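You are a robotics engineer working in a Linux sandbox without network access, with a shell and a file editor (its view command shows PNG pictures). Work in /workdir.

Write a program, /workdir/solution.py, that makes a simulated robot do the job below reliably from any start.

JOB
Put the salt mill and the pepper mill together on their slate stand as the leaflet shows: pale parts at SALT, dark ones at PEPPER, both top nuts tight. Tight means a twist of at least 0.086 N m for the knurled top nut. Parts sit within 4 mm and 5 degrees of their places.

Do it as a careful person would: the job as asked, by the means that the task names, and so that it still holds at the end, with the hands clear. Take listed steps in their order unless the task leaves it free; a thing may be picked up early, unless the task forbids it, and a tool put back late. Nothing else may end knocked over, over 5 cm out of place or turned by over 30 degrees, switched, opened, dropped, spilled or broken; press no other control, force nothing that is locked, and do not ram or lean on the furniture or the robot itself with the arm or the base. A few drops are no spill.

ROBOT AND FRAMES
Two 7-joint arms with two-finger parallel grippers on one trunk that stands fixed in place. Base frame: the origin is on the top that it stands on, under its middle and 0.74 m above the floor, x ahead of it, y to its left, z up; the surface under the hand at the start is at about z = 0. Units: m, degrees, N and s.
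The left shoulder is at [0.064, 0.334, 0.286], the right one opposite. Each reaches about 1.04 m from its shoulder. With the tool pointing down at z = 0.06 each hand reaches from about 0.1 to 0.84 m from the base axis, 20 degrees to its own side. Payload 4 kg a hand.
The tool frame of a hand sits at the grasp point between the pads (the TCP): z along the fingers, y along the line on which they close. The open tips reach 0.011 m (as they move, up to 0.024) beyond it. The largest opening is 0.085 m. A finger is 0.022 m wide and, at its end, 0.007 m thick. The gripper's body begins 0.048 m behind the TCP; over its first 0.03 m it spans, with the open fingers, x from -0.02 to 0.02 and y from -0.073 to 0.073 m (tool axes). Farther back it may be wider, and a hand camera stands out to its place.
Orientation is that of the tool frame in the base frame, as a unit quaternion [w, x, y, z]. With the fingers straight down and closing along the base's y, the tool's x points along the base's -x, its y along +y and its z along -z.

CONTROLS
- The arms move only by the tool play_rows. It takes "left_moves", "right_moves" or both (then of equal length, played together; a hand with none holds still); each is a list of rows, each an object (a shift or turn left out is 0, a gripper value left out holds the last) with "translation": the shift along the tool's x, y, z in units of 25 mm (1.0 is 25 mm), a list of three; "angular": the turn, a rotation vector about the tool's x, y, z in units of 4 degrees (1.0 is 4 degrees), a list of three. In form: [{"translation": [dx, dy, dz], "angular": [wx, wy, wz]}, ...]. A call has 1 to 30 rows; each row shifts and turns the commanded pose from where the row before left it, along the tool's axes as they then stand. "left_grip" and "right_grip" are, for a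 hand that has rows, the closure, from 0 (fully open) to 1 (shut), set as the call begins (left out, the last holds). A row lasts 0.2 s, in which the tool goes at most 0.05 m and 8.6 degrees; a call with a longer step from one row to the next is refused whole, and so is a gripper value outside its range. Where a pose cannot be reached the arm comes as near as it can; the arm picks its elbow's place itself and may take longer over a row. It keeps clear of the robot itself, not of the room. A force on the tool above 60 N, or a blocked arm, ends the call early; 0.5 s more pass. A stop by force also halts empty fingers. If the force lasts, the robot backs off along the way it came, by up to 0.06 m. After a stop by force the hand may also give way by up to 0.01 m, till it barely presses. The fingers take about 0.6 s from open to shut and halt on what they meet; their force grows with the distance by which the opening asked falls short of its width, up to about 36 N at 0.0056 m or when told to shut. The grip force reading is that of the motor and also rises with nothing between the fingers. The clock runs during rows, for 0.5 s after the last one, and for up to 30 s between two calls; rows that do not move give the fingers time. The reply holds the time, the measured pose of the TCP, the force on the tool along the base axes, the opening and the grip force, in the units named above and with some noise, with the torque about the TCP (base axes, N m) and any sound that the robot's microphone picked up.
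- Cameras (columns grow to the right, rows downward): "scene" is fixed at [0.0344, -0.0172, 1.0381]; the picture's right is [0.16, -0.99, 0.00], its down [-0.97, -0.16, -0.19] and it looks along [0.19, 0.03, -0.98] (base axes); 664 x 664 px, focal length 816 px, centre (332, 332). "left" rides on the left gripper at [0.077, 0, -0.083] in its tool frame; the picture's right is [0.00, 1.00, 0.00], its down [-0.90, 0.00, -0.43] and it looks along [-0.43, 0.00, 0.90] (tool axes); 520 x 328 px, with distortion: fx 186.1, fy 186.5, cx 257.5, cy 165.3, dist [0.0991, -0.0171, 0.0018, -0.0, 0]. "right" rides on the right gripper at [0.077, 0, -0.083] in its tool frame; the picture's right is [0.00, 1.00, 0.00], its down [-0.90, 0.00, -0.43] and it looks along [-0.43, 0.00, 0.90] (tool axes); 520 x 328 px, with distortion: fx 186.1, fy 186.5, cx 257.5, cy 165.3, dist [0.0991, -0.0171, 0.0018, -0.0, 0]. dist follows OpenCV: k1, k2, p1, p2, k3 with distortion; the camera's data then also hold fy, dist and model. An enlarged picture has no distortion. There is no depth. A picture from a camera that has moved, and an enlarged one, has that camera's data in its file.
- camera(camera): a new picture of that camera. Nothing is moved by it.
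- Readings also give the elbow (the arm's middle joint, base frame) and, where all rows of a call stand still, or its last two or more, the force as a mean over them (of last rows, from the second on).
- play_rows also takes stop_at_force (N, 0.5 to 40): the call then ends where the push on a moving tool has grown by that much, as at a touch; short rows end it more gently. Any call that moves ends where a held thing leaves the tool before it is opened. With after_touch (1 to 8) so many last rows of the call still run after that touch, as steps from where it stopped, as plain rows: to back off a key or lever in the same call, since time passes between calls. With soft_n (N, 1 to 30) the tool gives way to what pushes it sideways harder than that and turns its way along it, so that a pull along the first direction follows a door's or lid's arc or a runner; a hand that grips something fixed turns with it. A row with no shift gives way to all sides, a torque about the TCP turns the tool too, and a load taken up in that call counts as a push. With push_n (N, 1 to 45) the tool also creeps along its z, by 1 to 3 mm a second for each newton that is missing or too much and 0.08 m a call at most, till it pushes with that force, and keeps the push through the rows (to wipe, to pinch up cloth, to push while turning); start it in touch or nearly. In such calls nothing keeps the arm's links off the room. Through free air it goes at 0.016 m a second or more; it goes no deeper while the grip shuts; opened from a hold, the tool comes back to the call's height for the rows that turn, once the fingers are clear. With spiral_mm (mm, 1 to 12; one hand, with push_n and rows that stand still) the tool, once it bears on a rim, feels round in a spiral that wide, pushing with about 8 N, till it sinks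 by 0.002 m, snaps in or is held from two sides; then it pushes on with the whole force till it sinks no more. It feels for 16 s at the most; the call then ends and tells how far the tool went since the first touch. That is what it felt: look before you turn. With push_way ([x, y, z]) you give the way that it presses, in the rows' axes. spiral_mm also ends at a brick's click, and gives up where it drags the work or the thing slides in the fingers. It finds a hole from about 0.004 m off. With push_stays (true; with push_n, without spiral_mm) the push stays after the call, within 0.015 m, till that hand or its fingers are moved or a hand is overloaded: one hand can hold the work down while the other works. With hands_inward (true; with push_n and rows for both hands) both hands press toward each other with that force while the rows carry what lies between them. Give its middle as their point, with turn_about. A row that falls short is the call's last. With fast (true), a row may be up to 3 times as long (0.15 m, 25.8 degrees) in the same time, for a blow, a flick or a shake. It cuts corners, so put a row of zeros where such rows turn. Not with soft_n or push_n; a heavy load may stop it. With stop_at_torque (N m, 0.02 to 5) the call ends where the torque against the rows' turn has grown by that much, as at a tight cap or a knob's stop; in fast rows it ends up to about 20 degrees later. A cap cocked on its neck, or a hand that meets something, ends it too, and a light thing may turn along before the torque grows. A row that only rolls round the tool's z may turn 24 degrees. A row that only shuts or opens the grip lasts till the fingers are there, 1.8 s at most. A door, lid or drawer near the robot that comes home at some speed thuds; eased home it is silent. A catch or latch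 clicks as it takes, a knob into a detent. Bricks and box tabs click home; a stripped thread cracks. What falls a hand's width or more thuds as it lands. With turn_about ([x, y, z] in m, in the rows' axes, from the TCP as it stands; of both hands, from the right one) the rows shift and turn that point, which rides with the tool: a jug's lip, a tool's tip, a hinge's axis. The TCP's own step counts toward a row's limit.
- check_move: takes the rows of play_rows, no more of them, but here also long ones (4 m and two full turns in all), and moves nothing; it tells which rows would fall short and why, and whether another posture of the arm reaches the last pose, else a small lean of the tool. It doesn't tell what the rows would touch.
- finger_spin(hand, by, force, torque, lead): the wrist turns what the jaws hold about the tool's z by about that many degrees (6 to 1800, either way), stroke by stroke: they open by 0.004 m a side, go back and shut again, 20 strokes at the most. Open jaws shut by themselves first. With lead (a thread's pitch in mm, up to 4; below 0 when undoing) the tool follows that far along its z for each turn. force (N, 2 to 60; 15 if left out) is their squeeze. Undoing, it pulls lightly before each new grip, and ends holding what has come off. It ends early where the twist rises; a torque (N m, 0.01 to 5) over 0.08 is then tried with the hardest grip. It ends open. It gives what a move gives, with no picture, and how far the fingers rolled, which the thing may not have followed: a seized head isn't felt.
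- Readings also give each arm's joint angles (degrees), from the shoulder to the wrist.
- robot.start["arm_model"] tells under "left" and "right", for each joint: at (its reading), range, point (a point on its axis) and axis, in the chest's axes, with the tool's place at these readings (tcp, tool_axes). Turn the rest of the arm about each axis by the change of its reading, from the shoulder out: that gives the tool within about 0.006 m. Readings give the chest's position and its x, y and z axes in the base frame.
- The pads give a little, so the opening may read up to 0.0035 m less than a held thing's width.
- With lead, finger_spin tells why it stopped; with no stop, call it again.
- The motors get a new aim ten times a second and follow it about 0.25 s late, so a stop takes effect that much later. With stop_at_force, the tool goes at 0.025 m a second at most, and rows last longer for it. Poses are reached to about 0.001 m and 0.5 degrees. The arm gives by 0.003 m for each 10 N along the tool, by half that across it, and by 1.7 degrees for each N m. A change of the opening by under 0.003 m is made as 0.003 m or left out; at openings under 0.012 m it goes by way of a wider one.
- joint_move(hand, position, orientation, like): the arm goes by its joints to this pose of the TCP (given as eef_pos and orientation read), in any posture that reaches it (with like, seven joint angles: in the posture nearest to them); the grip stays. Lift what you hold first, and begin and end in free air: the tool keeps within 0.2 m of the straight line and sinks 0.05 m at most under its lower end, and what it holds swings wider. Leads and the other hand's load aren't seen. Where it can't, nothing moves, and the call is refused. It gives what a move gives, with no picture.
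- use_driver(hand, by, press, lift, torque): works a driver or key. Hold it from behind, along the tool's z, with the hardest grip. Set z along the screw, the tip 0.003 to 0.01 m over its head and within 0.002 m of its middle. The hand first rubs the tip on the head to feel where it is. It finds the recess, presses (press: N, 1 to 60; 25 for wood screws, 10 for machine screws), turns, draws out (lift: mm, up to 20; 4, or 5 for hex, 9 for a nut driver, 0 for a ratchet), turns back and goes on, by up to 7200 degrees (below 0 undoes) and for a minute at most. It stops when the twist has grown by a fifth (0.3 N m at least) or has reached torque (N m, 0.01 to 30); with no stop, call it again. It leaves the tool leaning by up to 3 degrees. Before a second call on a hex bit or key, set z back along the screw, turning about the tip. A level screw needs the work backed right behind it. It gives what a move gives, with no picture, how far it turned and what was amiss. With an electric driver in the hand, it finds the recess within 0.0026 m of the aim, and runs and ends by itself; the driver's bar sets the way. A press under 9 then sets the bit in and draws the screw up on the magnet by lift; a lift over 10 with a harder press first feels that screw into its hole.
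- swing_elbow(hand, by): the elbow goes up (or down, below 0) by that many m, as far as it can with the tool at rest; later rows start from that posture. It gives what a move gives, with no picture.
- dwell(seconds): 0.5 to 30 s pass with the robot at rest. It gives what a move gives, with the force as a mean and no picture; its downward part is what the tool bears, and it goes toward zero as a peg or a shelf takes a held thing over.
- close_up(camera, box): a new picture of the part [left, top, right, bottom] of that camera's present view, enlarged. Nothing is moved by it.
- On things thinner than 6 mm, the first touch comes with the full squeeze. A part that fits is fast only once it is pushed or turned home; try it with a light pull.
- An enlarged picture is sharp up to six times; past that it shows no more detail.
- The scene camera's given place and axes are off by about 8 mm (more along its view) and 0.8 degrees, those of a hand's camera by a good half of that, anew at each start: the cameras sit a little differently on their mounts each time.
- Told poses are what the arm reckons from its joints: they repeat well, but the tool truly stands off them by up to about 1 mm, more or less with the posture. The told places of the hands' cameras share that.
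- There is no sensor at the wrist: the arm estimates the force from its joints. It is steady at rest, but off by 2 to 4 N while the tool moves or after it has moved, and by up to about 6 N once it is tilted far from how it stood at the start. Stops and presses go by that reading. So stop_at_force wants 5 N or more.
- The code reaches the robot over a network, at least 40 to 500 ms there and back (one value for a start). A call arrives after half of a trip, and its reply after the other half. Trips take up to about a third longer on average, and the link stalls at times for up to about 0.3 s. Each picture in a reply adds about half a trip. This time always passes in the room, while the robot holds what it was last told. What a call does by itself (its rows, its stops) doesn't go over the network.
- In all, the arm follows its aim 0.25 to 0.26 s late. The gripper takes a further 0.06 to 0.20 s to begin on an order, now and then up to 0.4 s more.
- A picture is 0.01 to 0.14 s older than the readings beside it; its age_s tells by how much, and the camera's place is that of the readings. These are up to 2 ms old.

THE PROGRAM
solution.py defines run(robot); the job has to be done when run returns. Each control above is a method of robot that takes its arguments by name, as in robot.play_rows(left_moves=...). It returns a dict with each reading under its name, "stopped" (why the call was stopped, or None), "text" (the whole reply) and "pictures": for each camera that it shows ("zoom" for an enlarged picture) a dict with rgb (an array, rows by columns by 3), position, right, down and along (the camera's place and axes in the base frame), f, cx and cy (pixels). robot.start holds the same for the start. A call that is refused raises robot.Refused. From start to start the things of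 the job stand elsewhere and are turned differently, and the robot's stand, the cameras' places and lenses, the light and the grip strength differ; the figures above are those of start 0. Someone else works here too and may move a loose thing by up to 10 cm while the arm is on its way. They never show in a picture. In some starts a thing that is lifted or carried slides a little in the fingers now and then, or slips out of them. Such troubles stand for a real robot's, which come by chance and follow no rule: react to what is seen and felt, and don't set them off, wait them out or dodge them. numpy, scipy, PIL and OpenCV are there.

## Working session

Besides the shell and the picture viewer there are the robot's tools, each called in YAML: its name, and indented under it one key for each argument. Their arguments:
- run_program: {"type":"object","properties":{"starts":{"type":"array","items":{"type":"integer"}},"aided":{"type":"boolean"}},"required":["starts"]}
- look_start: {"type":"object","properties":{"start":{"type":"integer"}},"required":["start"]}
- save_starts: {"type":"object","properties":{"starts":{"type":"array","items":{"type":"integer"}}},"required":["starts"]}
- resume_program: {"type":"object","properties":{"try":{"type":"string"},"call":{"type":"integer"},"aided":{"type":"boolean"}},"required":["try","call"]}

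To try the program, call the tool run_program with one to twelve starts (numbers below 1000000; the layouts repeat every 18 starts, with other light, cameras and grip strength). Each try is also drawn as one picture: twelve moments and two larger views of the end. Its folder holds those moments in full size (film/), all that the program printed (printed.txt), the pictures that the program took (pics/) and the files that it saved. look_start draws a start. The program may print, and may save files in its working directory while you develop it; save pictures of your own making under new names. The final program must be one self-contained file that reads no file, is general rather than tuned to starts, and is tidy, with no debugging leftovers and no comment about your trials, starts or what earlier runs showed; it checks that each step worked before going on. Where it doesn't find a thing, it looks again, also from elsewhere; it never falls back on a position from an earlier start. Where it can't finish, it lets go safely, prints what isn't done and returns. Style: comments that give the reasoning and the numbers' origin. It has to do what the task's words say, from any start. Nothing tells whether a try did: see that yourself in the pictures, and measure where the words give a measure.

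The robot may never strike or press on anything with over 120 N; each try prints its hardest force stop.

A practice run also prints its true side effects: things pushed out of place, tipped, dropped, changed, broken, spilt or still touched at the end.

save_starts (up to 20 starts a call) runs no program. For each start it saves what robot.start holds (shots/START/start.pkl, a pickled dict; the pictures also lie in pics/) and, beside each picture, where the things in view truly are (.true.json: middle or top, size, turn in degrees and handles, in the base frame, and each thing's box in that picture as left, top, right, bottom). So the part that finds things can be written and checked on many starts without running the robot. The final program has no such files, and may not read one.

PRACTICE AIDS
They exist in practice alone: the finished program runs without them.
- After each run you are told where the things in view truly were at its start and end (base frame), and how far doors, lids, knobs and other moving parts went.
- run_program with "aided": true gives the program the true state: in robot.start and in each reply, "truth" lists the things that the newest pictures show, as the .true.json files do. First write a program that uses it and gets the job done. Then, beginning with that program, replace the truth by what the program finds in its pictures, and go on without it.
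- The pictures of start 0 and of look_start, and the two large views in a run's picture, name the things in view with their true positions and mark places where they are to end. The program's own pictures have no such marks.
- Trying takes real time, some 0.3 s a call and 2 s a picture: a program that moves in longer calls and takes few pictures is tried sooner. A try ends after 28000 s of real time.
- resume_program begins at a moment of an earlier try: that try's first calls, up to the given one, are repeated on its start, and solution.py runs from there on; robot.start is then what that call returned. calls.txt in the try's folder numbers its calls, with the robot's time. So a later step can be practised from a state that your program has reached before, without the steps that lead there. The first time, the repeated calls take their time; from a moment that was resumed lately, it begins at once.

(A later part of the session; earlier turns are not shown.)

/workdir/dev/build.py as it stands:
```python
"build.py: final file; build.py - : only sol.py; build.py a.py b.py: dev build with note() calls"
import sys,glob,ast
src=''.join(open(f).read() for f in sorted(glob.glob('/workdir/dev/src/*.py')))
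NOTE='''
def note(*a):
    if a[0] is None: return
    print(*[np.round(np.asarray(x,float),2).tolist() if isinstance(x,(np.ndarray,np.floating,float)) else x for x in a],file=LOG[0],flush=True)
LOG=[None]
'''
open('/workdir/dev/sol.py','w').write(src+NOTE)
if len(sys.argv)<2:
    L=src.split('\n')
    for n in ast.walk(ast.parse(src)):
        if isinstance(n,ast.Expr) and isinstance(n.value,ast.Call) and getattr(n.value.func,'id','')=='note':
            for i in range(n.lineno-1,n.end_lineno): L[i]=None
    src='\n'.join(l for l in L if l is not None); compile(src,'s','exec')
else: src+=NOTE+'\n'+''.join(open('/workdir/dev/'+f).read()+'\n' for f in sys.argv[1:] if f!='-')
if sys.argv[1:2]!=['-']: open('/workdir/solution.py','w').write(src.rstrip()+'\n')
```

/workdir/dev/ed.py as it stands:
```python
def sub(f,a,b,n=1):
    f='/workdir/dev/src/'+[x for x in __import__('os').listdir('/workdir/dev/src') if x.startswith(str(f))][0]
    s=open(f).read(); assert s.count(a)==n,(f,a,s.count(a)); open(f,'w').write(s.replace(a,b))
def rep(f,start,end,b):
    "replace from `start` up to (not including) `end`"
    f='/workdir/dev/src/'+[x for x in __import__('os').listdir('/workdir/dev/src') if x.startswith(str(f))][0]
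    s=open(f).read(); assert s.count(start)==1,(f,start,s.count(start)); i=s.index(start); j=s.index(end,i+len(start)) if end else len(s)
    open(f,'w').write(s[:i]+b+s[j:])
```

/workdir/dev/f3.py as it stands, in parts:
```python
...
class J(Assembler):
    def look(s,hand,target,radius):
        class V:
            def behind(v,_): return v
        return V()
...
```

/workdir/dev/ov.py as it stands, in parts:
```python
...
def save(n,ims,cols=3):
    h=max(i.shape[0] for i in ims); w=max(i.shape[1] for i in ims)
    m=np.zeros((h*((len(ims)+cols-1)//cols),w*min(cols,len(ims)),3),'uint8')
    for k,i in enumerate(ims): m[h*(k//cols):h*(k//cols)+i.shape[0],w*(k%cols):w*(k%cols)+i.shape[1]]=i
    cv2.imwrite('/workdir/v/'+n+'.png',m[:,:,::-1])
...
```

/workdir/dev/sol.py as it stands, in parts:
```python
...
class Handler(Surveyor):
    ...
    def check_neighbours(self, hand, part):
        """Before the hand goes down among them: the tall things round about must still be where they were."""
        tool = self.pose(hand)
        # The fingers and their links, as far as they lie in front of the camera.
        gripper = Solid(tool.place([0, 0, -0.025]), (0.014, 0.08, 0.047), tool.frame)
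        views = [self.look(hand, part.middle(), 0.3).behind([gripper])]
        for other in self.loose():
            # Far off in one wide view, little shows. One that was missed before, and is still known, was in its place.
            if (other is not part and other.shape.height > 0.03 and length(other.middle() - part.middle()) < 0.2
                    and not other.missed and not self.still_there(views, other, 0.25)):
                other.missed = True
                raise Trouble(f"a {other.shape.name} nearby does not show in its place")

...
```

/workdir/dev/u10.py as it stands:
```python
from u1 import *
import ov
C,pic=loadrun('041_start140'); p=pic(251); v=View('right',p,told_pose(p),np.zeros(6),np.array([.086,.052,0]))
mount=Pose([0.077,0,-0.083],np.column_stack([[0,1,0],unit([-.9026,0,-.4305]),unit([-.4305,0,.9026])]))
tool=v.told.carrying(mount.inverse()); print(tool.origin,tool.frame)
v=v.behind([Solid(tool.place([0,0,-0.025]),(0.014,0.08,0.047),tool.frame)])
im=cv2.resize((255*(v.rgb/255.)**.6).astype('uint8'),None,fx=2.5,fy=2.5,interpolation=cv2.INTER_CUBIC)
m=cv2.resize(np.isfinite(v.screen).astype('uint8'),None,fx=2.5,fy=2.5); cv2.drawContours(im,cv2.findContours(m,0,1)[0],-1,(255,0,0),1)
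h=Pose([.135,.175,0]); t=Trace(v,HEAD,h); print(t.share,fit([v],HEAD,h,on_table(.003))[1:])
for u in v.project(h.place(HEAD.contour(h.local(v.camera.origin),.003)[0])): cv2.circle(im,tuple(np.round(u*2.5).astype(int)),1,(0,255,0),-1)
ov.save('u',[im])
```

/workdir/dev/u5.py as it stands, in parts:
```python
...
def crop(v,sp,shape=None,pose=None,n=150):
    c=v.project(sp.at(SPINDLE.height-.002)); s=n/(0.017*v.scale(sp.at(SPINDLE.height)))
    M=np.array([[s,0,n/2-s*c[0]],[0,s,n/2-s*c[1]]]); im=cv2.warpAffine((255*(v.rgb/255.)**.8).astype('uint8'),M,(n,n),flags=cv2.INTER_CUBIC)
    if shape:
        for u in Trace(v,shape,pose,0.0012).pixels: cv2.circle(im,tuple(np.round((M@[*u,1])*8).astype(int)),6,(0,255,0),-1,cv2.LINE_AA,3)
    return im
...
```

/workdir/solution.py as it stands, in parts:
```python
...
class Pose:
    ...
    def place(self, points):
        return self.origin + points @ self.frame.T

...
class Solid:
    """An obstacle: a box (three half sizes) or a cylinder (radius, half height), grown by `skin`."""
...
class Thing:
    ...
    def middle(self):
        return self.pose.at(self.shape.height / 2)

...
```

View /workdir/v/u.png

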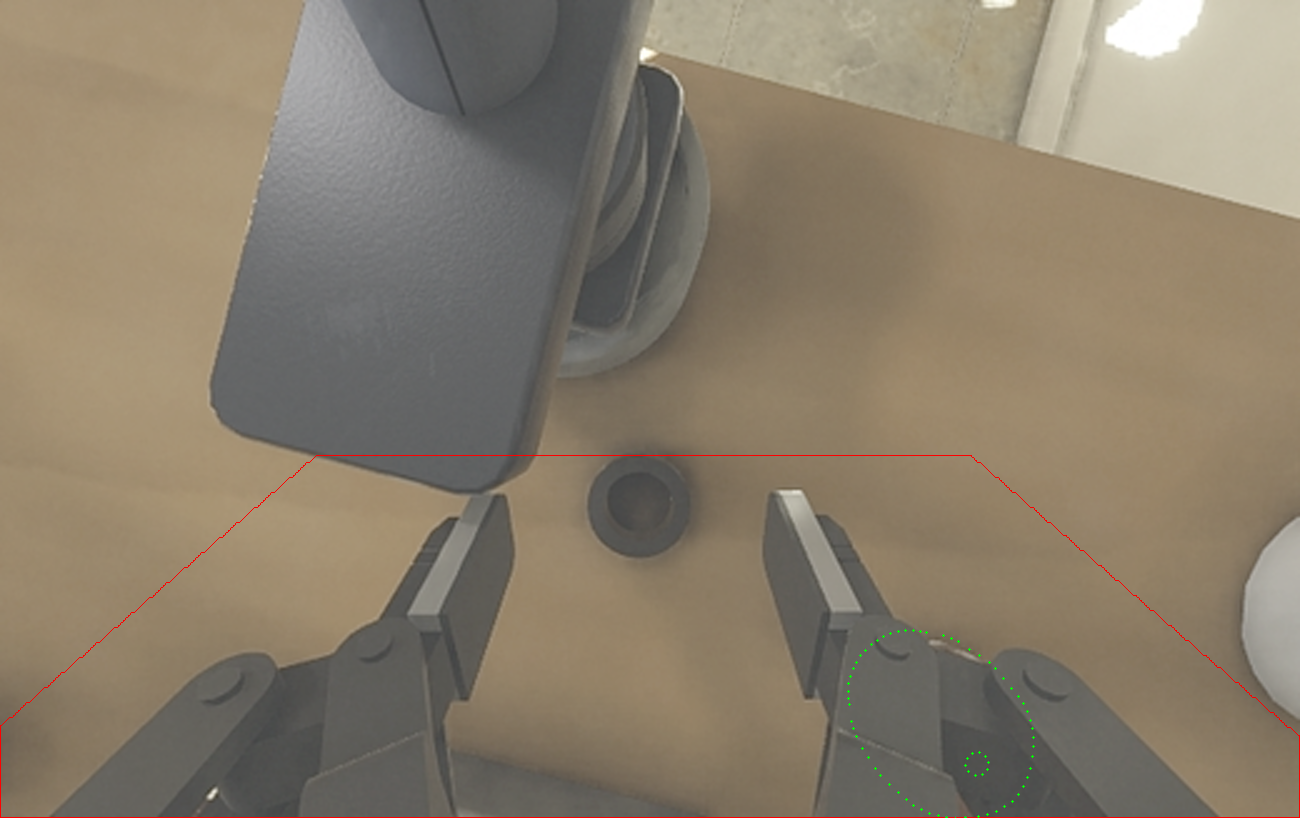

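```bash
cd /workdir/dev; PYTHONPATH=. python3 - <<'E'
from ed import *
sub(85,'''        # The fingers and their links, as far as they lie in front of the camera.
        gripper = Solid(tool.place([0, 0, -0.025]), (0.014, 0.08, 0.047), tool.frame)
        views = [self.look(hand, part.middle(), 0.3).behind([gripper])]
''','''        # In so wide a view the fingers' links get in the way; this box covers what of them is in front of the camera.
        links = Solid(tool.place([0, 0, -0.044]), (0.02, 0.075, 0.028), tool.frame)
        views = [self.look(hand, part.middle(), 0.3).behind([links])]
''')
E
python3 build.py -; sed -i 's/\[0,0,-0.025\]),(0.014,0.08,0.047)/[0,0,-0.044]),(0.02,0.075,0.028)/' u10.py; python3 u10.py | tail -1; sed -n 20,60p f3.py; timeout 500 python3 f3.py 3 7 2>&1 | tail -5; python3 build.py; awk 'length>120' ../solution.py; diff /tmp/final_v3.py ../solution.py
```

```text
0.0 (0.0, 0.0)
        return {**s.now,'stopped':'twist' if s.spins%4 in(3,0) else None,'fingers rolled':2 if s.spins%4==0 else 900}
class J(Assembler):
    def look(s,hand,target,radius):
        class V:
            def behind(v,_): return v
        return V()
    def load(s):
        T={(t['name'],tuple(t['centre'])):t for t in s.robot.start['truth']}
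        for t in T.values():
            c=np.array(t['centre']); n=t['name']; R=turn([0,0,np.radians(t['yaw']+90)])
            if n=='leaflet':
                if s.leaflet is None or abs(c[1])<abs(s.leaflet.pose.origin[1]): s.leaflet=Thing(LEAFLET,Pose(c*[1,1,0]-0.048*R[:,0],R))
            elif 'slate' in n: s.stand=Thing(STAND,Pose(c*[1,1,0],R))
            elif 'block' in n: s.block=Thing(BLOCK,Pose(c*[1,1,0],R))
        s.things=[s.stand,s.block]; s.sockets=dict(zip(MILLS,SOCKETS)); s.stands={h:s.stand.pose for h in HANDS}
        for t in T.values():
            c=np.array(t['centre']); n=t['name']
            if n.split()[-1] not in SH: continue
            sh=SH[n.split()[-1]]; a=UP
            if t['tilt']>5: a=turn(np.radians(t['tilt'])*heading(np.array(t.get('az',20)+90.)))@UP
            p=Pose(c-a*sh.height/2 if t['tilt']>5 else c*[1,1,0],frame_about(a))
            s.shade=0.5 if 'salt' in n else -0.3
            s.add_part([],sh,p,0.07); s.things[-1].shade=s.shade; s.things[-1].name=n
    def look_round(s):
        if s.stand: raise Trouble("no")
        super().look_round()
    def survey(s):
        for h in HANDS: s.park(h)
        if s.stand is None:
            s.fence(True); s.overview(); s.load()
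        s.fence()
    def inspect(s,shape,pose):
        g=Thing(shape,pose); s.things.append(g); v=s.views_of(pose.at(shape.height/2),0.03); s.things.remove(g)
        if len(v)<3: print('  only',len(v),'views',shape.name)
        if shape is not SPINDLE or 1: 
            if angle_between(pose.axis,UP)<80: pose=Pose(pose.origin if pose.origin[2]>0.02 and pose.axis[2]>.99 else pose.at(shape.height/2)*[1,1,0])
        s.add_part([],shape,pose,0.006); s.fence(); s.things[-1].shade=s.last.shade; return True
    def plan(s,part,mill,*f):
        s.last=part; g=super().plan(part,mill,*f)
        if g is None: s.log.append('xx:draw'); return g
        s.log.append(f"{part.shape.name[:2]}:{g.hand[0]}{g.slant}"+('' if g.rest is None else f'>{g.rest}')+'B'*bool(g.hidden.any())+'T'*bool(g.opening-g.width<0.013)+'S'*bool(g.manner[-1]==SHALLOW)); return g
3 322 538 23 sp:r0 sp:r-10 gr:r-25 gr:l-25 ba:l-10 ba:r-10 dr:l0 dr:r0 he:r0 he:l-30 to:l0 to:r0 []
7 325 543 25 sp:r-10 sp:r20 gr:r-25 gr:l-25 ba:l-10 ba:r-10 dr:l0 dr:r0 he:r0 he:l-20 to:l0 to:r0 []
627a628,629
> # The spindle's threaded end by itself: unlike the long shaft's sides, its rims place the tip along the line of sight.
> STUD = Turned("threaded end", [(0, 0), (2.95, 0), (2.95, 8.2), (2, 9.6), (0, 9.6)], bulk=[], grips=[], seat=157.3)
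765c767
<         spacing = max(spacing, 2.5 / view.scale(pose.origin))
---
>         spacing = max(min(spacing, shape.radius / 4), 2.5 / view.scale(pose.origin))
1075a1078
>         self.missed = False             # whether it has been looked for in vain from above a neighbour
1800,1801c1803,1805
<         gripper = Solid(tool.place([0, 0, -0.04]), (0.014, 0.08, 0.06), tool.frame)
<         views = [self.look(hand, part.middle(), 0.3).behind([gripper])]
---
>         # In so wide a view the fingers' links get in the way; this box covers what of them is in front of the camera.
>         links = Solid(tool.place([0, 0, -0.044]), (0.02, 0.075, 0.028), tool.frame)
>         views = [self.look(hand, part.middle(), 0.3).behind([links])]
1803,1805c1807,1811
<             if other is not part and other.shape.height > 0.03 and length(other.middle() - part.middle()) < 0.2:
<                 if not self.still_there(views, other, 0.25):       # far off in one wide view, little shows
<                     raise Trouble(f"a {other.shape.name} nearby has been moved")
---
>             # Far off in one wide view, little shows. One that was missed before, and is still known, was in its place.
>             if (other is not part and other.shape.height > 0.03 and length(other.middle() - part.middle()) < 0.2
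>                     and not other.missed and not self.still_there(views, other, 0.25)):
>                 other.missed = True
>                 raise Trouble(f"a {other.shape.name} nearby does not show in its place")
1978c1984
<         spindle = self.seat(hand, SPINDLE, mill)
---
>         stud = self.seat(hand, STUD, mill)
1986,1988c1992,1994
<         views = self.screened([self.look(hand, spindle.at(SPINDLE.height - 0.008), 0.016)], stack[SPINDLE])
<         seen, match, _ = fit(views, SPINDLE, spindle, tipped(spindle, 1.2))
<         lean = (seen.at(SPINDLE.height) - spindle.at(SPINDLE.height)) * (match > MATCH)
---
>         views = self.screened([self.look(hand, stud.origin, 0.016)], stack[SPINDLE])
>         seen, match, _ = fit(views, STUD, stud, on_table(0.003))
>         lean = (seen.origin - stud.origin) * (match > MATCH + 0.1)
```

View /workdir/v/u.png

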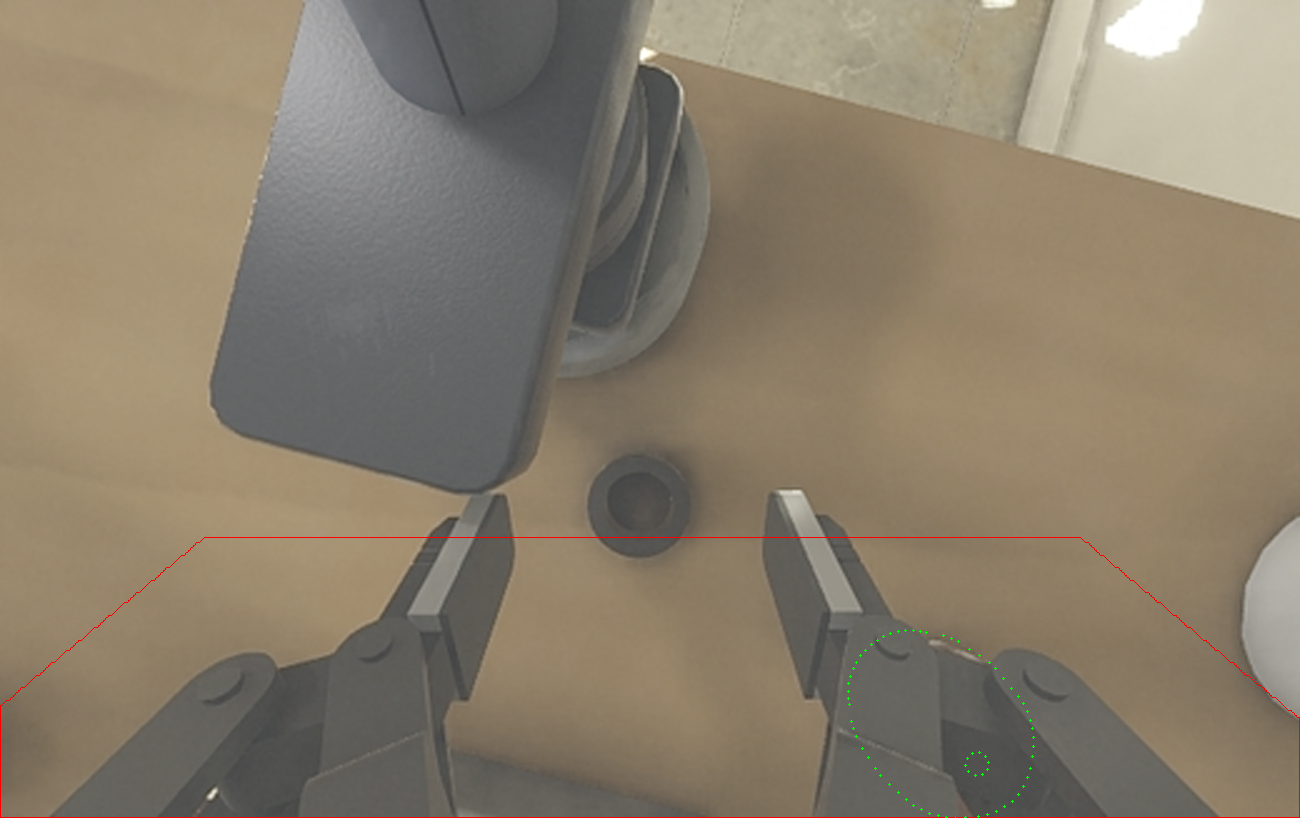

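```bash
cp /workdir/solution.py /tmp/final_v4.py; cp -r /workdir/dev/src /tmp/src_backup_7; wc -l /workdir/solution.py
```

```text
2190 /workdir/solution.py
```

run_program:
  starts: [135,136,140]

```text
start 135: the program ran to its end; ended at 1688 s after 627 calls; force stops 0; side effects: none; picture: runs/044_start135/film.png
truly, at the start (base frame, m): mill spindle middle [0.467, -0.094, 0.069], turned 99.0 degrees; salt grinding ring middle [0.111, -0.098, 0.007], turned -134.0 degrees; salt mill barrel middle [0.351, 0.075, 0.046], turned 176.0 degrees; drive plate middle [0.157, 0.09, 0.006], turned 129.0 degrees; salt mill head middle [0.275, -0.246, 0.02], turned -37.0 degrees; mill spindle middle [0.363, -0.152, 0.069], turned 95.0 degrees; pepper grinding ring middle [0.275, 0.222, 0.007], turned 178.0 degrees; pepper mill barrel middle [0.422, -0.262, 0.046], turned -172.0 degrees; drive plate middle [0.084, -0.186, 0.006], turned 170.0 degrees; pepper mill head middle [0.354, 0.283, 0.02], turned 155.0 degrees; knurled top nut middle [0.392, 0.154, 0.009], turned -179.0 degrees; knurled top nut middle [0.421, -0.152, 0.009], turned 115.0 degrees; spindle block middle [0.373, -0.04, 0.009], turned -90.0 degrees; leaflet middle [0.603, -0.018, 0.133], turned -89.0 degrees; slate mill stand middle [0.248, -0.04, 0.018], turned -90.0 degrees
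truly, at the end (base frame, m): salt mill barrel middle [0.255, 0.014, 0.072], turned 171.0 degrees; salt mill head middle [0.257, 0.015, 0.138], turned -42.0 degrees; pepper mill barrel middle [0.256, -0.096, 0.072], turned -176.0 degrees; pepper mill head middle [0.256, -0.095, 0.138], turned 157.0 degrees; knurled top nut middle [0.256, 0.015, 0.166], turned 153.0 degrees; knurled top nut middle [0.256, -0.095, 0.166], turned 87.0 degrees; star face plate middle [0.348, -0.498, 0.01], turned -54.0 degrees
pepper mill, drive plate: the drive plate is not in the fingers; looking again
Both mills are put together, with their top nuts tight.

start 136: the program ran to its end; ended at 1650 s after 598 calls; force stops 0; side effects: none; picture: runs/044_start136/film.png
truly, at the start (base frame, m): mill spindle middle [0.41, 0.149, 0.069], turned -25.0 degrees; salt grinding ring middle [0.46, -0.178, 0.007], turned 90.0 degrees; salt mill barrel middle [0.36, -0.296, 0.046], turned -70.0 degrees; drive plate middle [0.455, -0.017, 0.006], turned -50.0 degrees; salt mill head middle [0.201, -0.257, 0.02], turned -71.0 degrees; mill spindle middle [0.218, -0.339, 0.069], turned 13.0 degrees; pepper grinding ring middle [0.343, 0.023, 0.007], turned 40.0 degrees; pepper mill barrel middle [0.36, -0.21, 0.046], turned -93.0 degrees; drive plate middle [0.155, -0.144, 0.006], turned 137.0 degrees; pepper mill head middle [0.032, 0.116, 0.02], turned -81.0 degrees; knurled top nut middle [0.157, 0.197, 0.009], turned 18.0 degrees; knurled top nut middle [0.294, -0.263, 0.009], turned 92.0 degrees; leaflet middle [0.608, -0.071, 0.133], turned -90.0 degrees; spindle block middle [0.373, -0.09, 0.009], turned -90.0 degrees; slate mill stand middle [0.248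, -0.09, 0.018], turned -90.0 degrees
truly, at the end (base frame, m): mill spindle middle [0.256, -0.035, 0.098], turned -2.0 degrees; salt grinding ring middle [0.256, -0.034, 0.046], turned 91.0 degrees; salt mill barrel middle [0.257, -0.033, 0.072], turned -73.0 degrees; drive plate middle [0.256, -0.034, 0.12], turned -53.0 degrees; salt mill head middle [0.256, -0.034, 0.138], turned -75.0 degrees; pepper grinding ring middle [0.255, -0.144, 0.046], turned 37.0 degrees; pepper mill barrel middle [0.256, -0.144, 0.072], turned -79.0 degrees; pepper mill head middle [0.255, -0.144, 0.138], turned -147.0 degrees; knurled top nut middle [0.256, -0.035, 0.166], turned -9.0 degrees; knurled top nut middle [0.256, -0.145, 0.166], turned 59.0 degrees; star face plate middle [0.348, -0.547, 0.01], turned -54.0 degrees
pepper mill, top nut: the top nut is no longer where it was; looking again
Both mills are put together, with their top nuts tight.

start 140: the program ran to its end; ended at 1660 s after 616 calls; force stops 0; side effects: none; picture: runs/044_start140/film.png
truly, at the start (base frame, m): mill spindle middle [0.52, -0.108, 0.045], turned -89.0 degrees; salt grinding ring middle [0.358, -0.223, 0.007], turned -79.0 degrees; salt mill barrel middle [0.411, 0.154, 0.046], turned -83.0 degrees; drive plate middle [0.217, 0.197, 0.006], turned -82.0 degrees; salt mill head middle [0.247, -0.19, 0.02], turned -117.0 degrees; mill spindle middle [0.34, -0.105, 0.069], turned -56.0 degrees; pepper grinding ring middle [0.086, 0.052, 0.007], turned -61.0 degrees; pepper mill barrel middle [0.474, 0.059, 0.046], turned -57.0 degrees; drive plate middle [0.439, -0.154, 0.006], turned 149.0 degrees; pepper mill head middle [0.135, 0.175, 0.02], turned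 -81.0 degrees; knurled top nut middle [0.292, 0.172, 0.009], turned 97.0 degrees; knurled top nut middle [0.434, -0.013, 0.009], turned 68.0 degrees; spindle block middle [0.373, 0.01, 0.009], turned -90.0 degrees; slate mill stand middle [0.248, 0.01, 0.018], turned -90.0 degrees; leaflet middle [0.627, 0.01, 0.133], turned -90.0 degrees
truly, at the end (base frame, m): mill spindle middle [0.256, 0.065, 0.098], turned 178.0 degrees; salt mill barrel middle [0.256, 0.065, 0.072], turned -79.0 degrees; salt mill head middle [0.256, 0.064, 0.138], turned -115.0 degrees; mill spindle middle [0.256, -0.045, 0.098], turned -93.0 degrees; pepper mill barrel middle [0.257, -0.045, 0.072], turned -61.0 degrees; drive plate middle [0.257, -0.045, 0.12], turned 140.0 degrees; pepper mill head middle [0.257, -0.045, 0.138], turned -70.0 degrees; knurled top nut middle [0.256, 0.065, 0.166], turned 68.0 degrees; knurled top nut middle [0.256, -0.045, 0.166], turned 40.0 degrees; star face plate middle [0.348, -0.447, 0.01], turned -54.0 degrees
salt mill, spindle: there is no free way; looking again
Both mills are put together, with their top nuts tight.
```

run_program:
  starts: [141,142,143,144,145,146]

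```text
start 141: the program ran to its end; ended at 1910 s after 795 calls; force stops 0; side effects: none; picture: runs/045_start141/film.png
truly, at the start (base frame, m): mill spindle middle [0.319, 0.059, 0.069], turned 165.0 degrees; salt grinding ring middle [0.147, -0.196, 0.007], turned -2.0 degrees; salt mill barrel middle [0.42, -0.226, 0.046], turned 50.0 degrees; drive plate middle [0.054, 0.085, 0.006], turned 16.0 degrees; salt mill head middle [0.32, -0.29, 0.02], turned 78.0 degrees; mill spindle middle [0.451, 0.058, 0.069], turned -13.0 degrees; pepper grinding ring middle [0.459, -0.122, 0.007], turned -34.0 degrees; pepper mill barrel middle [0.237, -0.277, 0.046], turned -166.0 degrees; drive plate middle [0.084, -0.096, 0.006], turned 1.0 degrees; pepper mill head middle [0.192, 0.223, 0.02], turned -164.0 degrees; knurled top nut middle [0.07, -0.04, 0.009], turned 121.0 degrees; knurled top nut middle [0.456, -0.321, 0.009], turned 177.0 degrees; leaflet middle [0.619, -0.111, 0.133], turned -93.0 degrees; spindle block middle [0.373, -0.09, 0.009], turned -90.0 degrees; slate mill stand middle [0.248, -0.09, 0.018], turned -90.0 degrees
truly, at the end (base frame, m): mill spindle middle [0.256, -0.145, 0.098], turned 176.0 degrees; salt mill barrel middle [0.257, -0.035, 0.072], turned 75.0 degrees; salt mill head middle [0.256, -0.035, 0.138], turned 67.0 degrees; mill spindle middle [0.256, -0.035, 0.098], turned -4.0 degrees; pepper grinding ring middle [0.256, -0.145, 0.046], turned -144.0 degrees; pepper mill barrel middle [0.256, -0.145, 0.072], turned 145.0 degrees; pepper mill head middle [0.256, -0.144, 0.138], turned -152.0 degrees; knurled top nut middle [0.256, -0.035, 0.166], turned 92.0 degrees; knurled top nut middle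 [0.256, -0.145, 0.166], turned 147.0 degrees; star face plate middle [0.348, -0.547, 0.01], turned -54.0 degrees
salt mill, drive plate: the drive plate is not in the fingers; looking again
pepper mill, drive plate: stopped in row 5 (right hand): the held thing left the tool; the commanded pose is now the measured one; looking again
salt mill, top nut: stopped in row 7 (left hand): the held thing left the tool; the commanded pose is now the measured one; looking again
Both mills are put together, with their top nuts tight.

start 142: the program ran to its end; ended at 1657 s after 582 calls; force stops 0; side effects: none; picture: runs/045_start142/film.png
truly, at the start (base frame, m): mill spindle middle [0.213, 0.249, 0.069], turned 86.0 degrees; salt grinding ring middle [0.14, 0.083, 0.007], turned 73.0 degrees; salt mill barrel middle [0.383, 0.355, 0.046], turned 164.0 degrees; drive plate middle [0.067, 0.073, 0.006], turned 62.0 degrees; salt mill head middle [0.259, -0.074, 0.02], turned -164.0 degrees; mill spindle middle [0.364, 0.0, 0.069], turned 13.0 degrees; pepper grinding ring middle [-0.001, 0.237, 0.007], turned 114.0 degrees; pepper mill barrel middle [0.356, -0.083, 0.046], turned 77.0 degrees; drive plate middle [0.138, -0.041, 0.006], turned 150.0 degrees; pepper mill head middle [0.211, 0.366, 0.02], turned -89.0 degrees; knurled top nut middle [0.3, 0.344, 0.009], turned 117.0 degrees; knurled top nut middle [0.417, -0.146, 0.009], turned -84.0 degrees; spindle block middle [0.373, 0.11, 0.009], turned -90.0 degrees; leaflet middle [0.575, 0.093, 0.133], turned -91.0 degrees; slate mill stand middle [0.248, 0.11, 0.018], turned -90.0 degrees
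truly, at the end (base frame, m): salt mill barrel middle [0.257, 0.164, 0.072], turned 173.0 degrees; salt mill head middle [0.256, 0.165, 0.138], turned -177.0 degrees; pepper mill barrel middle [0.255, 0.054, 0.072], turned 60.0 degrees; pepper mill head middle [0.256, 0.054, 0.138], turned -122.0 degrees; knurled top nut middle [0.256, 0.165, 0.166], turned 69.0 degrees; knurled top nut middle [0.256, 0.055, 0.166], turned -113.0 degrees; star face plate middle [0.348, -0.348, 0.01], turned -54.0 degrees; leaflet middle [0.627, -0.58, 0.133], turned -90.0 degrees; leaflet middle [0.575, 0.093, 0.133], turned -91.0 degrees
salt mill, head: the head is no longer where it was; looking again
Both mills are put together, with their top nuts tight.

start 143: the program ran to its end; ended at 1321 s after 509 calls; force stops 0; side effects: none; picture: runs/045_start143/film.png
truly, at the start (base frame, m): mill spindle middle [0.447, -0.225, 0.069], turned 67.0 degrees; salt grinding ring middle [0.114, -0.026, 0.007], turned 29.0 degrees; salt mill barrel middle [0.224, 0.337, 0.046], turned 59.0 degrees; drive plate middle [0.215, 0.198, 0.006], turned -112.0 degrees; salt mill head middle [0.299, -0.238, 0.02], turned 79.0 degrees; mill spindle middle [0.388, -0.15, 0.069], turned 21.0 degrees; pepper grinding ring middle [0.147, 0.098, 0.007], turned 138.0 degrees; pepper mill barrel middle [0.305, -0.144, 0.046], turned -29.0 degrees; drive plate middle [0.083, -0.106, 0.006], turned 27.0 degrees; pepper mill head middle [0.401, 0.245, 0.02], turned 72.0 degrees; knurled top nut middle [0.329, 0.298, 0.009], turned -145.0 degrees; leaflet middle [0.618, 0.054, 0.133], turned -89.0 degrees; spindle block middle [0.373, 0.01, 0.009], turned -90.0 degrees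; slate mill stand middle [0.248, 0.01, 0.018], turned -90.0 degrees
truly, at the end (base frame, m): salt mill barrel middle [0.257, 0.065, 0.072], turned 9.0 degrees; salt mill head middle [0.257, 0.065, 0.138], turned 76.0 degrees; pepper mill barrel middle [0.255, -0.045, 0.072], turned -33.0 degrees; pepper mill head middle [0.255, -0.045, 0.138], turned 72.0 degrees; knurled top nut middle [0.256, 0.065, 0.166], turned 177.0 degrees; knurled top nut middle [0.256, -0.045, 0.166], turned 164.0 degrees; star face plate middle [0.348, -0.448, 0.01], turned -54.0 degrees
Both mills are put together, with their top nuts tight.

start 144: the program ran to its end; ended at 1522 s after 588 calls; force stops 0; side effects: none; picture: runs/045_start144/film.png
truly, at the start (base frame, m): mill spindle middle [0.464, -0.028, 0.046], turned 83.0 degrees; salt grinding ring middle [0.315, -0.239, 0.007], turned -28.0 degrees; salt mill barrel middle [0.235, 0.261, 0.046], turned -121.0 degrees; drive plate middle [0.263, 0.164, 0.006], turned 172.0 degrees; salt mill head middle [0.406, -0.207, 0.02], turned -28.0 degrees; mill spindle middle [0.051, 0.109, 0.069], turned 74.0 degrees; pepper grinding ring middle [0.097, 0.003, 0.007], turned -3.0 degrees; pepper mill barrel middle [0.202, -0.241, 0.046], turned 94.0 degrees; drive plate middle [0.324, -0.161, 0.006], turned 89.0 degrees; pepper mill head middle [0.375, 0.216, 0.02], turned -66.0 degrees; knurled top nut middle [0.277, -0.012, 0.009], turned 66.0 degrees; knurled top nut middle [0.156, -0.179, 0.009], turned 15.0 degrees; leaflet middle [0.571, 0.041, 0.133], turned -87.0 degrees; spindle block middle [0.369, -0.008, 0.009], turned -99.0 degrees; slate mill stand middle [0.198, -0.04, 0.018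], turned -90.0 degrees
truly, at the end (base frame, m): mill spindle middle [0.206, 0.015, 0.098], turned -95.0 degrees; salt mill barrel middle [0.205, 0.015, 0.072], turned -126.0 degrees; salt mill head middle [0.206, 0.015, 0.138], turned 24.0 degrees; pepper mill barrel middle [0.207, -0.095, 0.072], turned 90.0 degrees; pepper mill head middle [0.206, -0.095, 0.138], turned -71.0 degrees; knurled top nut middle [0.206, 0.015, 0.166], turned 33.0 degrees; knurled top nut middle [0.206, -0.095, 0.166], turned -19.0 degrees; star face plate middle [0.298, -0.497, 0.01], turned -54.0 degrees
Both mills are put together, with their top nuts tight.

start 145: the program ran to its end; ended at 1410 s after 514 calls; force stops 0; side effects: none; picture: runs/045_start145/film.png
truly, at the start (base frame, m): mill spindle middle [0.48, 0.162, 0.069], turned 157.0 degrees; salt grinding ring middle [0.093, -0.034, 0.007], turned 49.0 degrees; salt mill barrel middle [0.37, 0.295, 0.046], turned -96.0 degrees; drive plate middle [0.416, 0.121, 0.006], turned -145.0 degrees; salt mill head middle [0.459, -0.213, 0.02], turned 160.0 degrees; mill spindle middle [0.203, 0.267, 0.069], turned 178.0 degrees; pepper grinding ring middle [0.107, 0.044, 0.007], turned 44.0 degrees; pepper mill barrel middle [0.271, -0.206, 0.046], turned 155.0 degrees; drive plate middle [0.094, -0.17, 0.006], turned -79.0 degrees; pepper mill head middle [0.311, 0.192, 0.02], turned 79.0 degrees; knurled top nut middle [0.119, 0.119, 0.009], turned -137.0 degrees; knurled top nut middle [0.384, -0.084, 0.009], turned 176.0 degrees; spindle block middle [0.373, 0.01, 0.009], turned -90.0 degrees; slate mill stand middle [0.248, 0.01, 0.018], turned -90.0 degrees; leaflet middle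 [0.626, -0.041, 0.133], turned -90.0 degrees
truly, at the end (base frame, m): mill spindle middle [0.256, -0.045, 0.098], turned 178.0 degrees; salt mill barrel middle [0.257, 0.066, 0.072], turned -101.0 degrees; drive plate middle [0.256, 0.065, 0.12], turned -151.0 degrees; salt mill head middle [0.257, 0.065, 0.138], turned 154.0 degrees; pepper mill barrel middle [0.255, -0.046, 0.072], turned 146.0 degrees; pepper mill head middle [0.255, -0.045, 0.138], turned 76.0 degrees; knurled top nut middle [0.256, 0.065, 0.166], turned -175.0 degrees; knurled top nut middle [0.256, -0.045, 0.166], turned 144.0 degrees; star face plate middle [0.348, -0.447, 0.01], turned -54.0 degrees
Both mills are put together, with their top nuts tight.

start 146: the program ran to its end; ended at 1616 s after 562 calls; force stops 0; side effects: none; picture: runs/045_start146/film.png
truly, at the start (base frame, m): mill spindle middle [0.329, -0.228, 0.069], turned 8.0 degrees; salt mill barrel middle [0.252, 0.095, 0.046], turned 106.0 degrees; drive plate middle [0.154, 0.001, 0.006], turned 54.0 degrees; salt mill head middle [0.244, -0.334, 0.02], turned 71.0 degrees; mill spindle middle [0.449, -0.111, 0.069], turned 166.0 degrees; pepper grinding ring middle [0.194, 0.221, 0.007], turned -117.0 degrees; pepper mill barrel middle [0.443, -0.246, 0.046], turned -15.0 degrees; drive plate middle [0.146, -0.163, 0.006], turned -119.0 degrees; pepper mill head middle [0.383, 0.201, 0.02], turned 64.0 degrees; knurled top nut middle [0.393, 0.113, 0.009], turned 54.0 degrees; knurled top nut middle [0.221, -0.238, 0.009], turned 68.0 degrees; leaflet middle [0.608, -0.099, 0.133], turned -86.0 degrees; spindle block middle [0.373, -0.09, 0.009], turned -90.0 degrees; slate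 mill stand middle [0.248, -0.09, 0.018], turned -90.0 degrees
truly, at the end (base frame, m): salt mill barrel middle [0.255, -0.035, 0.072], turned 111.0 degrees; salt mill head middle [0.256, -0.035, 0.138], turned 149.0 degrees; mill spindle middle [0.256, -0.035, 0.098], turned 176.0 degrees; pepper mill barrel middle [0.257, -0.145, 0.072], turned 12.0 degrees; pepper mill head middle [0.257, -0.145, 0.138], turned 61.0 degrees; knurled top nut middle [0.256, -0.035, 0.166], turned 13.0 degrees; knurled top nut middle [0.256, -0.145, 0.166], turned 38.0 degrees; star face plate middle [0.348, -0.548, 0.01], turned -54.0 degrees
Both mills are put together, with their top nuts tight.
```

```bash
cd /workdir; cmp solution.py /tmp/final_v4.py && echo same; cmp solution.py runs/045_start146/solution.py && echo same_as_run; ls runs | tail -8; python3 - <<'E'
from PIL import Image
M=Image.new('RGB',(1200,800))
for k,n in enumerate(range(141,147)):
    im=Image.open(f'/workdir/runs/045_start{n}/film.png').convert('RGB').crop((120,600,520,1000)); M.paste(im,(k%3*400,k//3*400))
M.save('/workdir/v/ends.png')
E
```

```text
same
same_as_run
044_start136
044_start140
045_start141
045_start142
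045_start143
045_start144
045_start145
045_start146
```

View /workdir/v/ends.png

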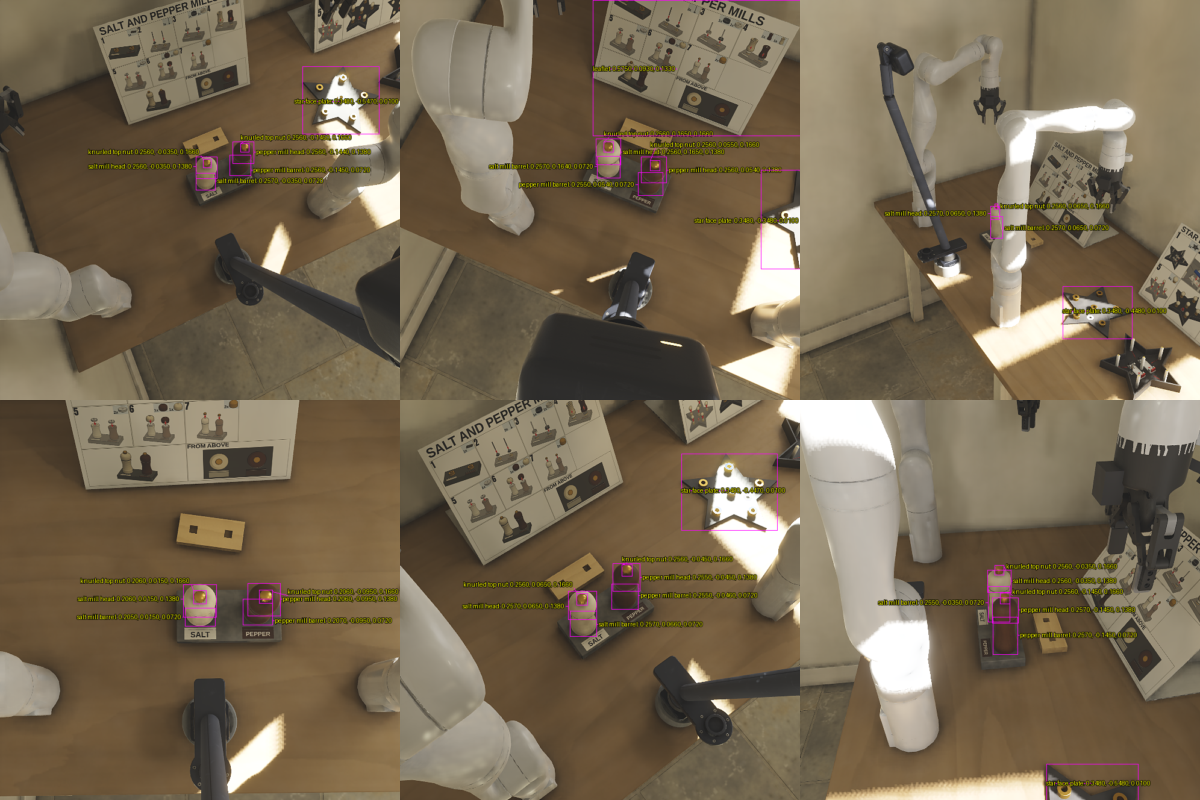

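run_program:
  starts: [147,148,149,150,151,152]

```text
start 147: the program ran to its end; ended at 1676 s after 681 calls; force stops 0; side effects: none; picture: runs/046_start147/film.png
truly, at the start (base frame, m): mill spindle middle [0.45, -0.122, 0.069], turned 25.0 degrees; salt grinding ring middle [0.116, 0.0, 0.007], turned -150.0 degrees; salt mill barrel middle [0.403, 0.269, 0.046], turned -106.0 degrees; drive plate middle [0.267, 0.188, 0.006], turned -168.0 degrees; salt mill head middle [0.305, -0.242, 0.02], turned 89.0 degrees; pepper grinding ring middle [0.172, 0.201, 0.007], turned -26.0 degrees; pepper mill barrel middle [0.337, -0.163, 0.046], turned -81.0 degrees; drive plate middle [0.247, -0.166, 0.006], turned 60.0 degrees; pepper mill head middle [0.196, 0.322, 0.02], turned -163.0 degrees; knurled top nut middle [0.415, 0.17, 0.009], turned 105.0 degrees; knurled top nut middle [0.362, -0.091, 0.009], turned 74.0 degrees; spindle block middle [0.373, 0.01, 0.009], turned -90.0 degrees; slate mill stand middle [0.248, 0.01, 0.018], turned -90.0 degrees; leaflet middle [0.597, 0.068, 0.133], turned -87.0 degrees
truly, at the end (base frame, m): salt mill barrel middle [0.257, 0.065, 0.072], turned -110.0 degrees; drive plate middle [0.256, 0.065, 0.12], turned -172.0 degrees; pepper mill barrel middle [0.257, -0.046, 0.072], turned -85.0 degrees; pepper mill head middle [0.256, -0.045, 0.138], turned 58.0 degrees; knurled top nut middle [0.256, 0.065, 0.166], turned 75.0 degrees; knurled top nut middle [0.256, -0.045, 0.166], turned 43.0 degrees; star face plate middle [0.348, -0.448, 0.01], turned -54.0 degrees
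pepper mill, grinding ring: stopped in row 4 (left hand): the held thing left the tool; the commanded pose is now the measured one; looking again
pepper mill, grinding ring: the grinding ring is not in the fingers; looking again
Both mills are put together, with their top nuts tight.

start 148: the program ran to its end; ended at 1740 s after 665 calls; force stops 0; side effects: none; picture: runs/046_start148/film.png
truly, at the start (base frame, m): mill spindle middle [0.174, 0.321, 0.069], turned 168.0 degrees; salt grinding ring middle [0.164, -0.206, 0.007], turned -122.0 degrees; salt mill barrel middle [0.353, 0.322, 0.046], turned -135.0 degrees; drive plate middle [0.28, 0.175, 0.006], turned -112.0 degrees; salt mill head middle [0.455, 0.0, 0.02], turned 25.0 degrees; mill spindle middle [0.348, -0.108, 0.069], turned -27.0 degrees; pepper grinding ring middle [0.132, 0.114, 0.007], turned 154.0 degrees; pepper mill barrel middle [0.085, -0.189, 0.046], turned 20.0 degrees; drive plate middle [0.095, 0.012, 0.006], turned 92.0 degrees; pepper mill head middle [0.429, 0.172, 0.02], turned -23.0 degrees; knurled top nut middle [0.221, 0.148, 0.009], turned 73.0 degrees; knurled top nut middle [0.142, -0.012, 0.009], turned -14.0 degrees; spindle block middle [0.373, 0.01, 0.009], turned -90.0 degrees; slate mill stand middle [0.248, 0.01, 0.018], turned -90.0 degrees; leaflet middle [0.618, 0.023, 0.133], turned -87.0 degrees
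truly, at the end (base frame, m): salt mill barrel middle [0.257, 0.064, 0.072], turned -145.0 degrees; drive plate middle [0.257, 0.065, 0.12], turned -120.0 degrees; salt mill head middle [0.257, 0.065, 0.138], turned 18.0 degrees; pepper mill barrel middle [0.257, -0.045, 0.072], turned 87.0 degrees; pepper mill head middle [0.256, -0.045, 0.138], turned -39.0 degrees; knurled top nut middle [0.256, 0.065, 0.166], turned -132.0 degrees; knurled top nut middle [0.256, -0.045, 0.166], turned -53.0 degrees; star face plate middle [0.348, -0.447, 0.01], turned -54.0 degrees
salt mill, top nut: stopped in row 5 (left hand): the held thing left the tool; the commanded pose is now the measured one; looking again
Both mills are put together, with their top nuts tight.

start 149: the program ran to its end; ended at 1564 s after 522 calls; force stops 0; side effects: none; picture: runs/046_start149/film.png
truly, at the start (base frame, m): mill spindle middle [0.237, 0.104, 0.069], turned -66.0 degrees; salt grinding ring middle [0.293, -0.156, 0.007], turned -72.0 degrees; salt mill barrel middle [0.386, -0.172, 0.046], turned -136.0 degrees; drive plate middle [0.107, -0.009, 0.006], turned -119.0 degrees; salt mill head middle [0.185, -0.197, 0.02], turned -10.0 degrees; mill spindle middle [0.398, 0.11, 0.069], turned -92.0 degrees; pepper mill barrel middle [0.061, -0.195, 0.046], turned 117.0 degrees; drive plate middle [0.076, -0.091, 0.006], turned 32.0 degrees; pepper mill head middle [0.217, 0.205, 0.02], turned 37.0 degrees; knurled top nut middle [0.406, 0.015, 0.009], turned -134.0 degrees; knurled top nut middle [0.275, -0.239, 0.009], turned 13.0 degrees; leaflet middle [0.569, -0.065, 0.133], turned -89.0 degrees; spindle block middle [0.323, -0.04, 0.009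], turned -90.0 degrees; slate mill stand middle [0.198, -0.04, 0.018], turned -90.0 degrees
truly, at the end (base frame, m): mill spindle middle [0.206, -0.095, 0.098], turned -95.0 degrees; salt mill barrel middle [0.207, 0.016, 0.072], turned -140.0 degrees; salt mill head middle [0.205, 0.015, 0.138], turned -14.0 degrees; mill spindle middle [0.206, 0.015, 0.098], turned -93.0 degrees; pepper mill barrel middle [0.207, -0.095, 0.072], turned 96.0 degrees; pepper mill head middle [0.207, -0.095, 0.138], turned -78.0 degrees; knurled top nut middle [0.206, 0.015, 0.166], turned -172.0 degrees; knurled top nut middle [0.206, -0.095, 0.166], turned -14.0 degrees; star face plate middle [0.298, -0.498, 0.01], turned -54.0 degrees
Both mills are put together, with their top nuts tight.

start 150: the program ran to its end; ended at 1388 s after 538 calls; force stops 1, the hardest at 60 N; side effects: none; picture: runs/046_start150/film.png
truly, at the start (base frame, m): mill spindle middle [0.419, 0.14, 0.069], turned 24.0 degrees; salt grinding ring middle [0.042, -0.163, 0.007], turned -36.0 degrees; salt mill barrel middle [0.228, 0.299, 0.046], turned -116.0 degrees; drive plate middle [0.466, 0.008, 0.006], turned -3.0 degrees; salt mill head middle [0.12, -0.102, 0.02], turned 9.0 degrees; mill spindle middle [0.071, 0.087, 0.069], turned 116.0 degrees; pepper grinding ring middle [0.108, 0.019, 0.007], turned -67.0 degrees; pepper mill barrel middle [0.411, -0.199, 0.046], turned -74.0 degrees; drive plate middle [0.224, -0.198, 0.006], turned 68.0 degrees; pepper mill head middle [0.398, 0.269, 0.02], turned -40.0 degrees; knurled top nut middle [0.328, 0.299, 0.009], turned 33.0 degrees; knurled top nut middle [0.32, -0.123, 0.009], turned -7.0 degrees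; leaflet middle [0.618, 0.008, 0.133], turned -87.0 degrees; spindle block middle [0.373, 0.01, 0.009], turned -90.0 degrees; slate mill stand middle [0.248, 0.01, 0.018], turned -90.0 degrees
truly, at the end (base frame, m): mill spindle middle [0.256, 0.065, 0.098], turned -3.0 degrees; salt mill barrel middle [0.255, 0.065, 0.072], turned 145.0 degrees; drive plate middle [0.256, 0.065, 0.12], turned -5.0 degrees; salt mill head middle [0.256, 0.065, 0.138], turned 9.0 degrees; pepper mill barrel middle [0.257, -0.046, 0.072], turned -80.0 degrees; pepper mill head middle [0.257, -0.044, 0.138], turned -76.0 degrees; knurled top nut middle [0.256, 0.065, 0.166], turned -1.0 degrees; knurled top nut middle [0.256, -0.045, 0.166], turned -48.0 degrees; star face plate middle [0.348, -0.447, 0.01], turned -54.0 degrees
Both mills are put together, with their top nuts tight.

start 151: the program ran to its end; ended at 1415 s after 584 calls; force stops 0; side effects: none; picture: runs/046_start151/film.png
truly, at the start (base frame, m): mill spindle middle [0.203, -0.218, 0.069], turned 10.0 degrees; salt grinding ring middle [0.344, -0.156, 0.007], turned 31.0 degrees; salt mill barrel middle [0.258, 0.115, 0.046], turned -151.0 degrees; drive plate middle [0.433, 0.283, 0.006], turned -108.0 degrees; salt mill head middle [0.309, -0.25, 0.02], turned 81.0 degrees; mill spindle middle [0.115, -0.227, 0.069], turned 66.0 degrees; pepper grinding ring middle [0.353, 0.139, 0.007], turned -109.0 degrees; pepper mill barrel middle [0.436, -0.178, 0.046], turned 74.0 degrees; drive plate middle [0.129, -0.06, 0.006], turned 0.0 degrees; pepper mill head middle [0.193, 0.214, 0.02], turned -143.0 degrees; knurled top nut middle [0.36, 0.085, 0.009], turned 25.0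 degrees; knurled top nut middle [0.41, -0.24, 0.009], turned 177.0 degrees; leaflet middle [0.615, 0.005, 0.133], turned -87.0 degrees; spindle block middle [0.373, -0.04, 0.009], turned -90.0 degrees; slate mill stand middle [0.248, -0.04, 0.018], turned -90.0 degrees
truly, at the end (base frame, m): salt grinding ring middle [0.256, 0.015, 0.046], turned 24.0 degrees; salt mill barrel middle [0.255, 0.014, 0.072], turned -154.0 degrees; drive plate middle [0.256, 0.015, 0.12], turned -112.0 degrees; salt mill head middle [0.256, 0.015, 0.138], turned 123.0 degrees; pepper grinding ring middle [0.256, -0.095, 0.046], turned -175.0 degrees; pepper mill barrel middle [0.257, -0.096, 0.072], turned 84.0 degrees; pepper mill head middle [0.257, -0.095, 0.138], turned -119.0 degrees; knurled top nut middle [0.256, 0.015, 0.166], turned -4.0 degrees; knurled top nut middle [0.256, -0.095, 0.166], turned 146.0 degrees; star face plate middle [0.348, -0.497, 0.01], turned -54.0 degrees
salt mill, grinding ring: the fingers met something on the way down to the grinding ring; looking again
Both mills are put together, with their top nuts tight.

start 152: the program ran to its end; ended at 1708 s after 622 calls; force stops 0; side effects: none; picture: runs/046_start152/film.png
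truly, at the start (base frame, m): mill spindle middle [0.443, -0.223, 0.069], turned -119.0 degrees; salt grinding ring middle [0.253, -0.138, 0.007], turned 88.0 degrees; salt mill barrel middle [0.46, -0.084, 0.046], turned 117.0 degrees; drive plate middle [0.25, 0.248, 0.006], turned -7.0 degrees; salt mill head middle [0.305, -0.227, 0.02], turned -92.0 degrees; mill spindle middle [0.119, 0.161, 0.069], turned -1.0 degrees; pepper grinding ring middle [0.087, -0.049, 0.007], turned -145.0 degrees; pepper mill barrel middle [0.108, 0.038, 0.046], turned -77.0 degrees; drive plate middle [0.323, -0.154, 0.006], turned -77.0 degrees; pepper mill head middle [0.457, 0.276, 0.02], turned -52.0 degrees; knurled top nut middle [0.334, 0.142, 0.009], turned -169.0 degrees; knurled top nut middle [0.142, -0.099, 0.009], turned 147.0 degrees; spindle block middle [0.373, 0.01, 0.009], turned -90.0 degrees; leaflet middle [0.612, 0.001, 0.133], turned -90.0 degrees; slate mill stand middle [0.248, 0.01, 0.018], turned -90.0 degrees
truly, at the end (base frame, m): salt mill barrel middle [0.256, 0.065, 0.072], turned 114.0 degrees; salt mill head middle [0.256, 0.065, 0.138], turned -96.0 degrees; pepper mill barrel middle [0.256, -0.044, 0.072], turned -80.0 degrees; pepper mill head middle [0.256, -0.045, 0.138], turned -87.0 degrees; knurled top nut middle [0.256, 0.065, 0.166], turned 158.0 degrees; knurled top nut middle [0.256, -0.045, 0.166], turned 114.0 degrees; star face plate middle [0.348, -0.447, 0.01], turned -54.0 degrees
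pepper mill, grinding ring: stopped in row 9 (right hand): the held thing left the tool; the commanded pose is now the measured one; looking again
Both mills are put together, with their top nuts tight.
```

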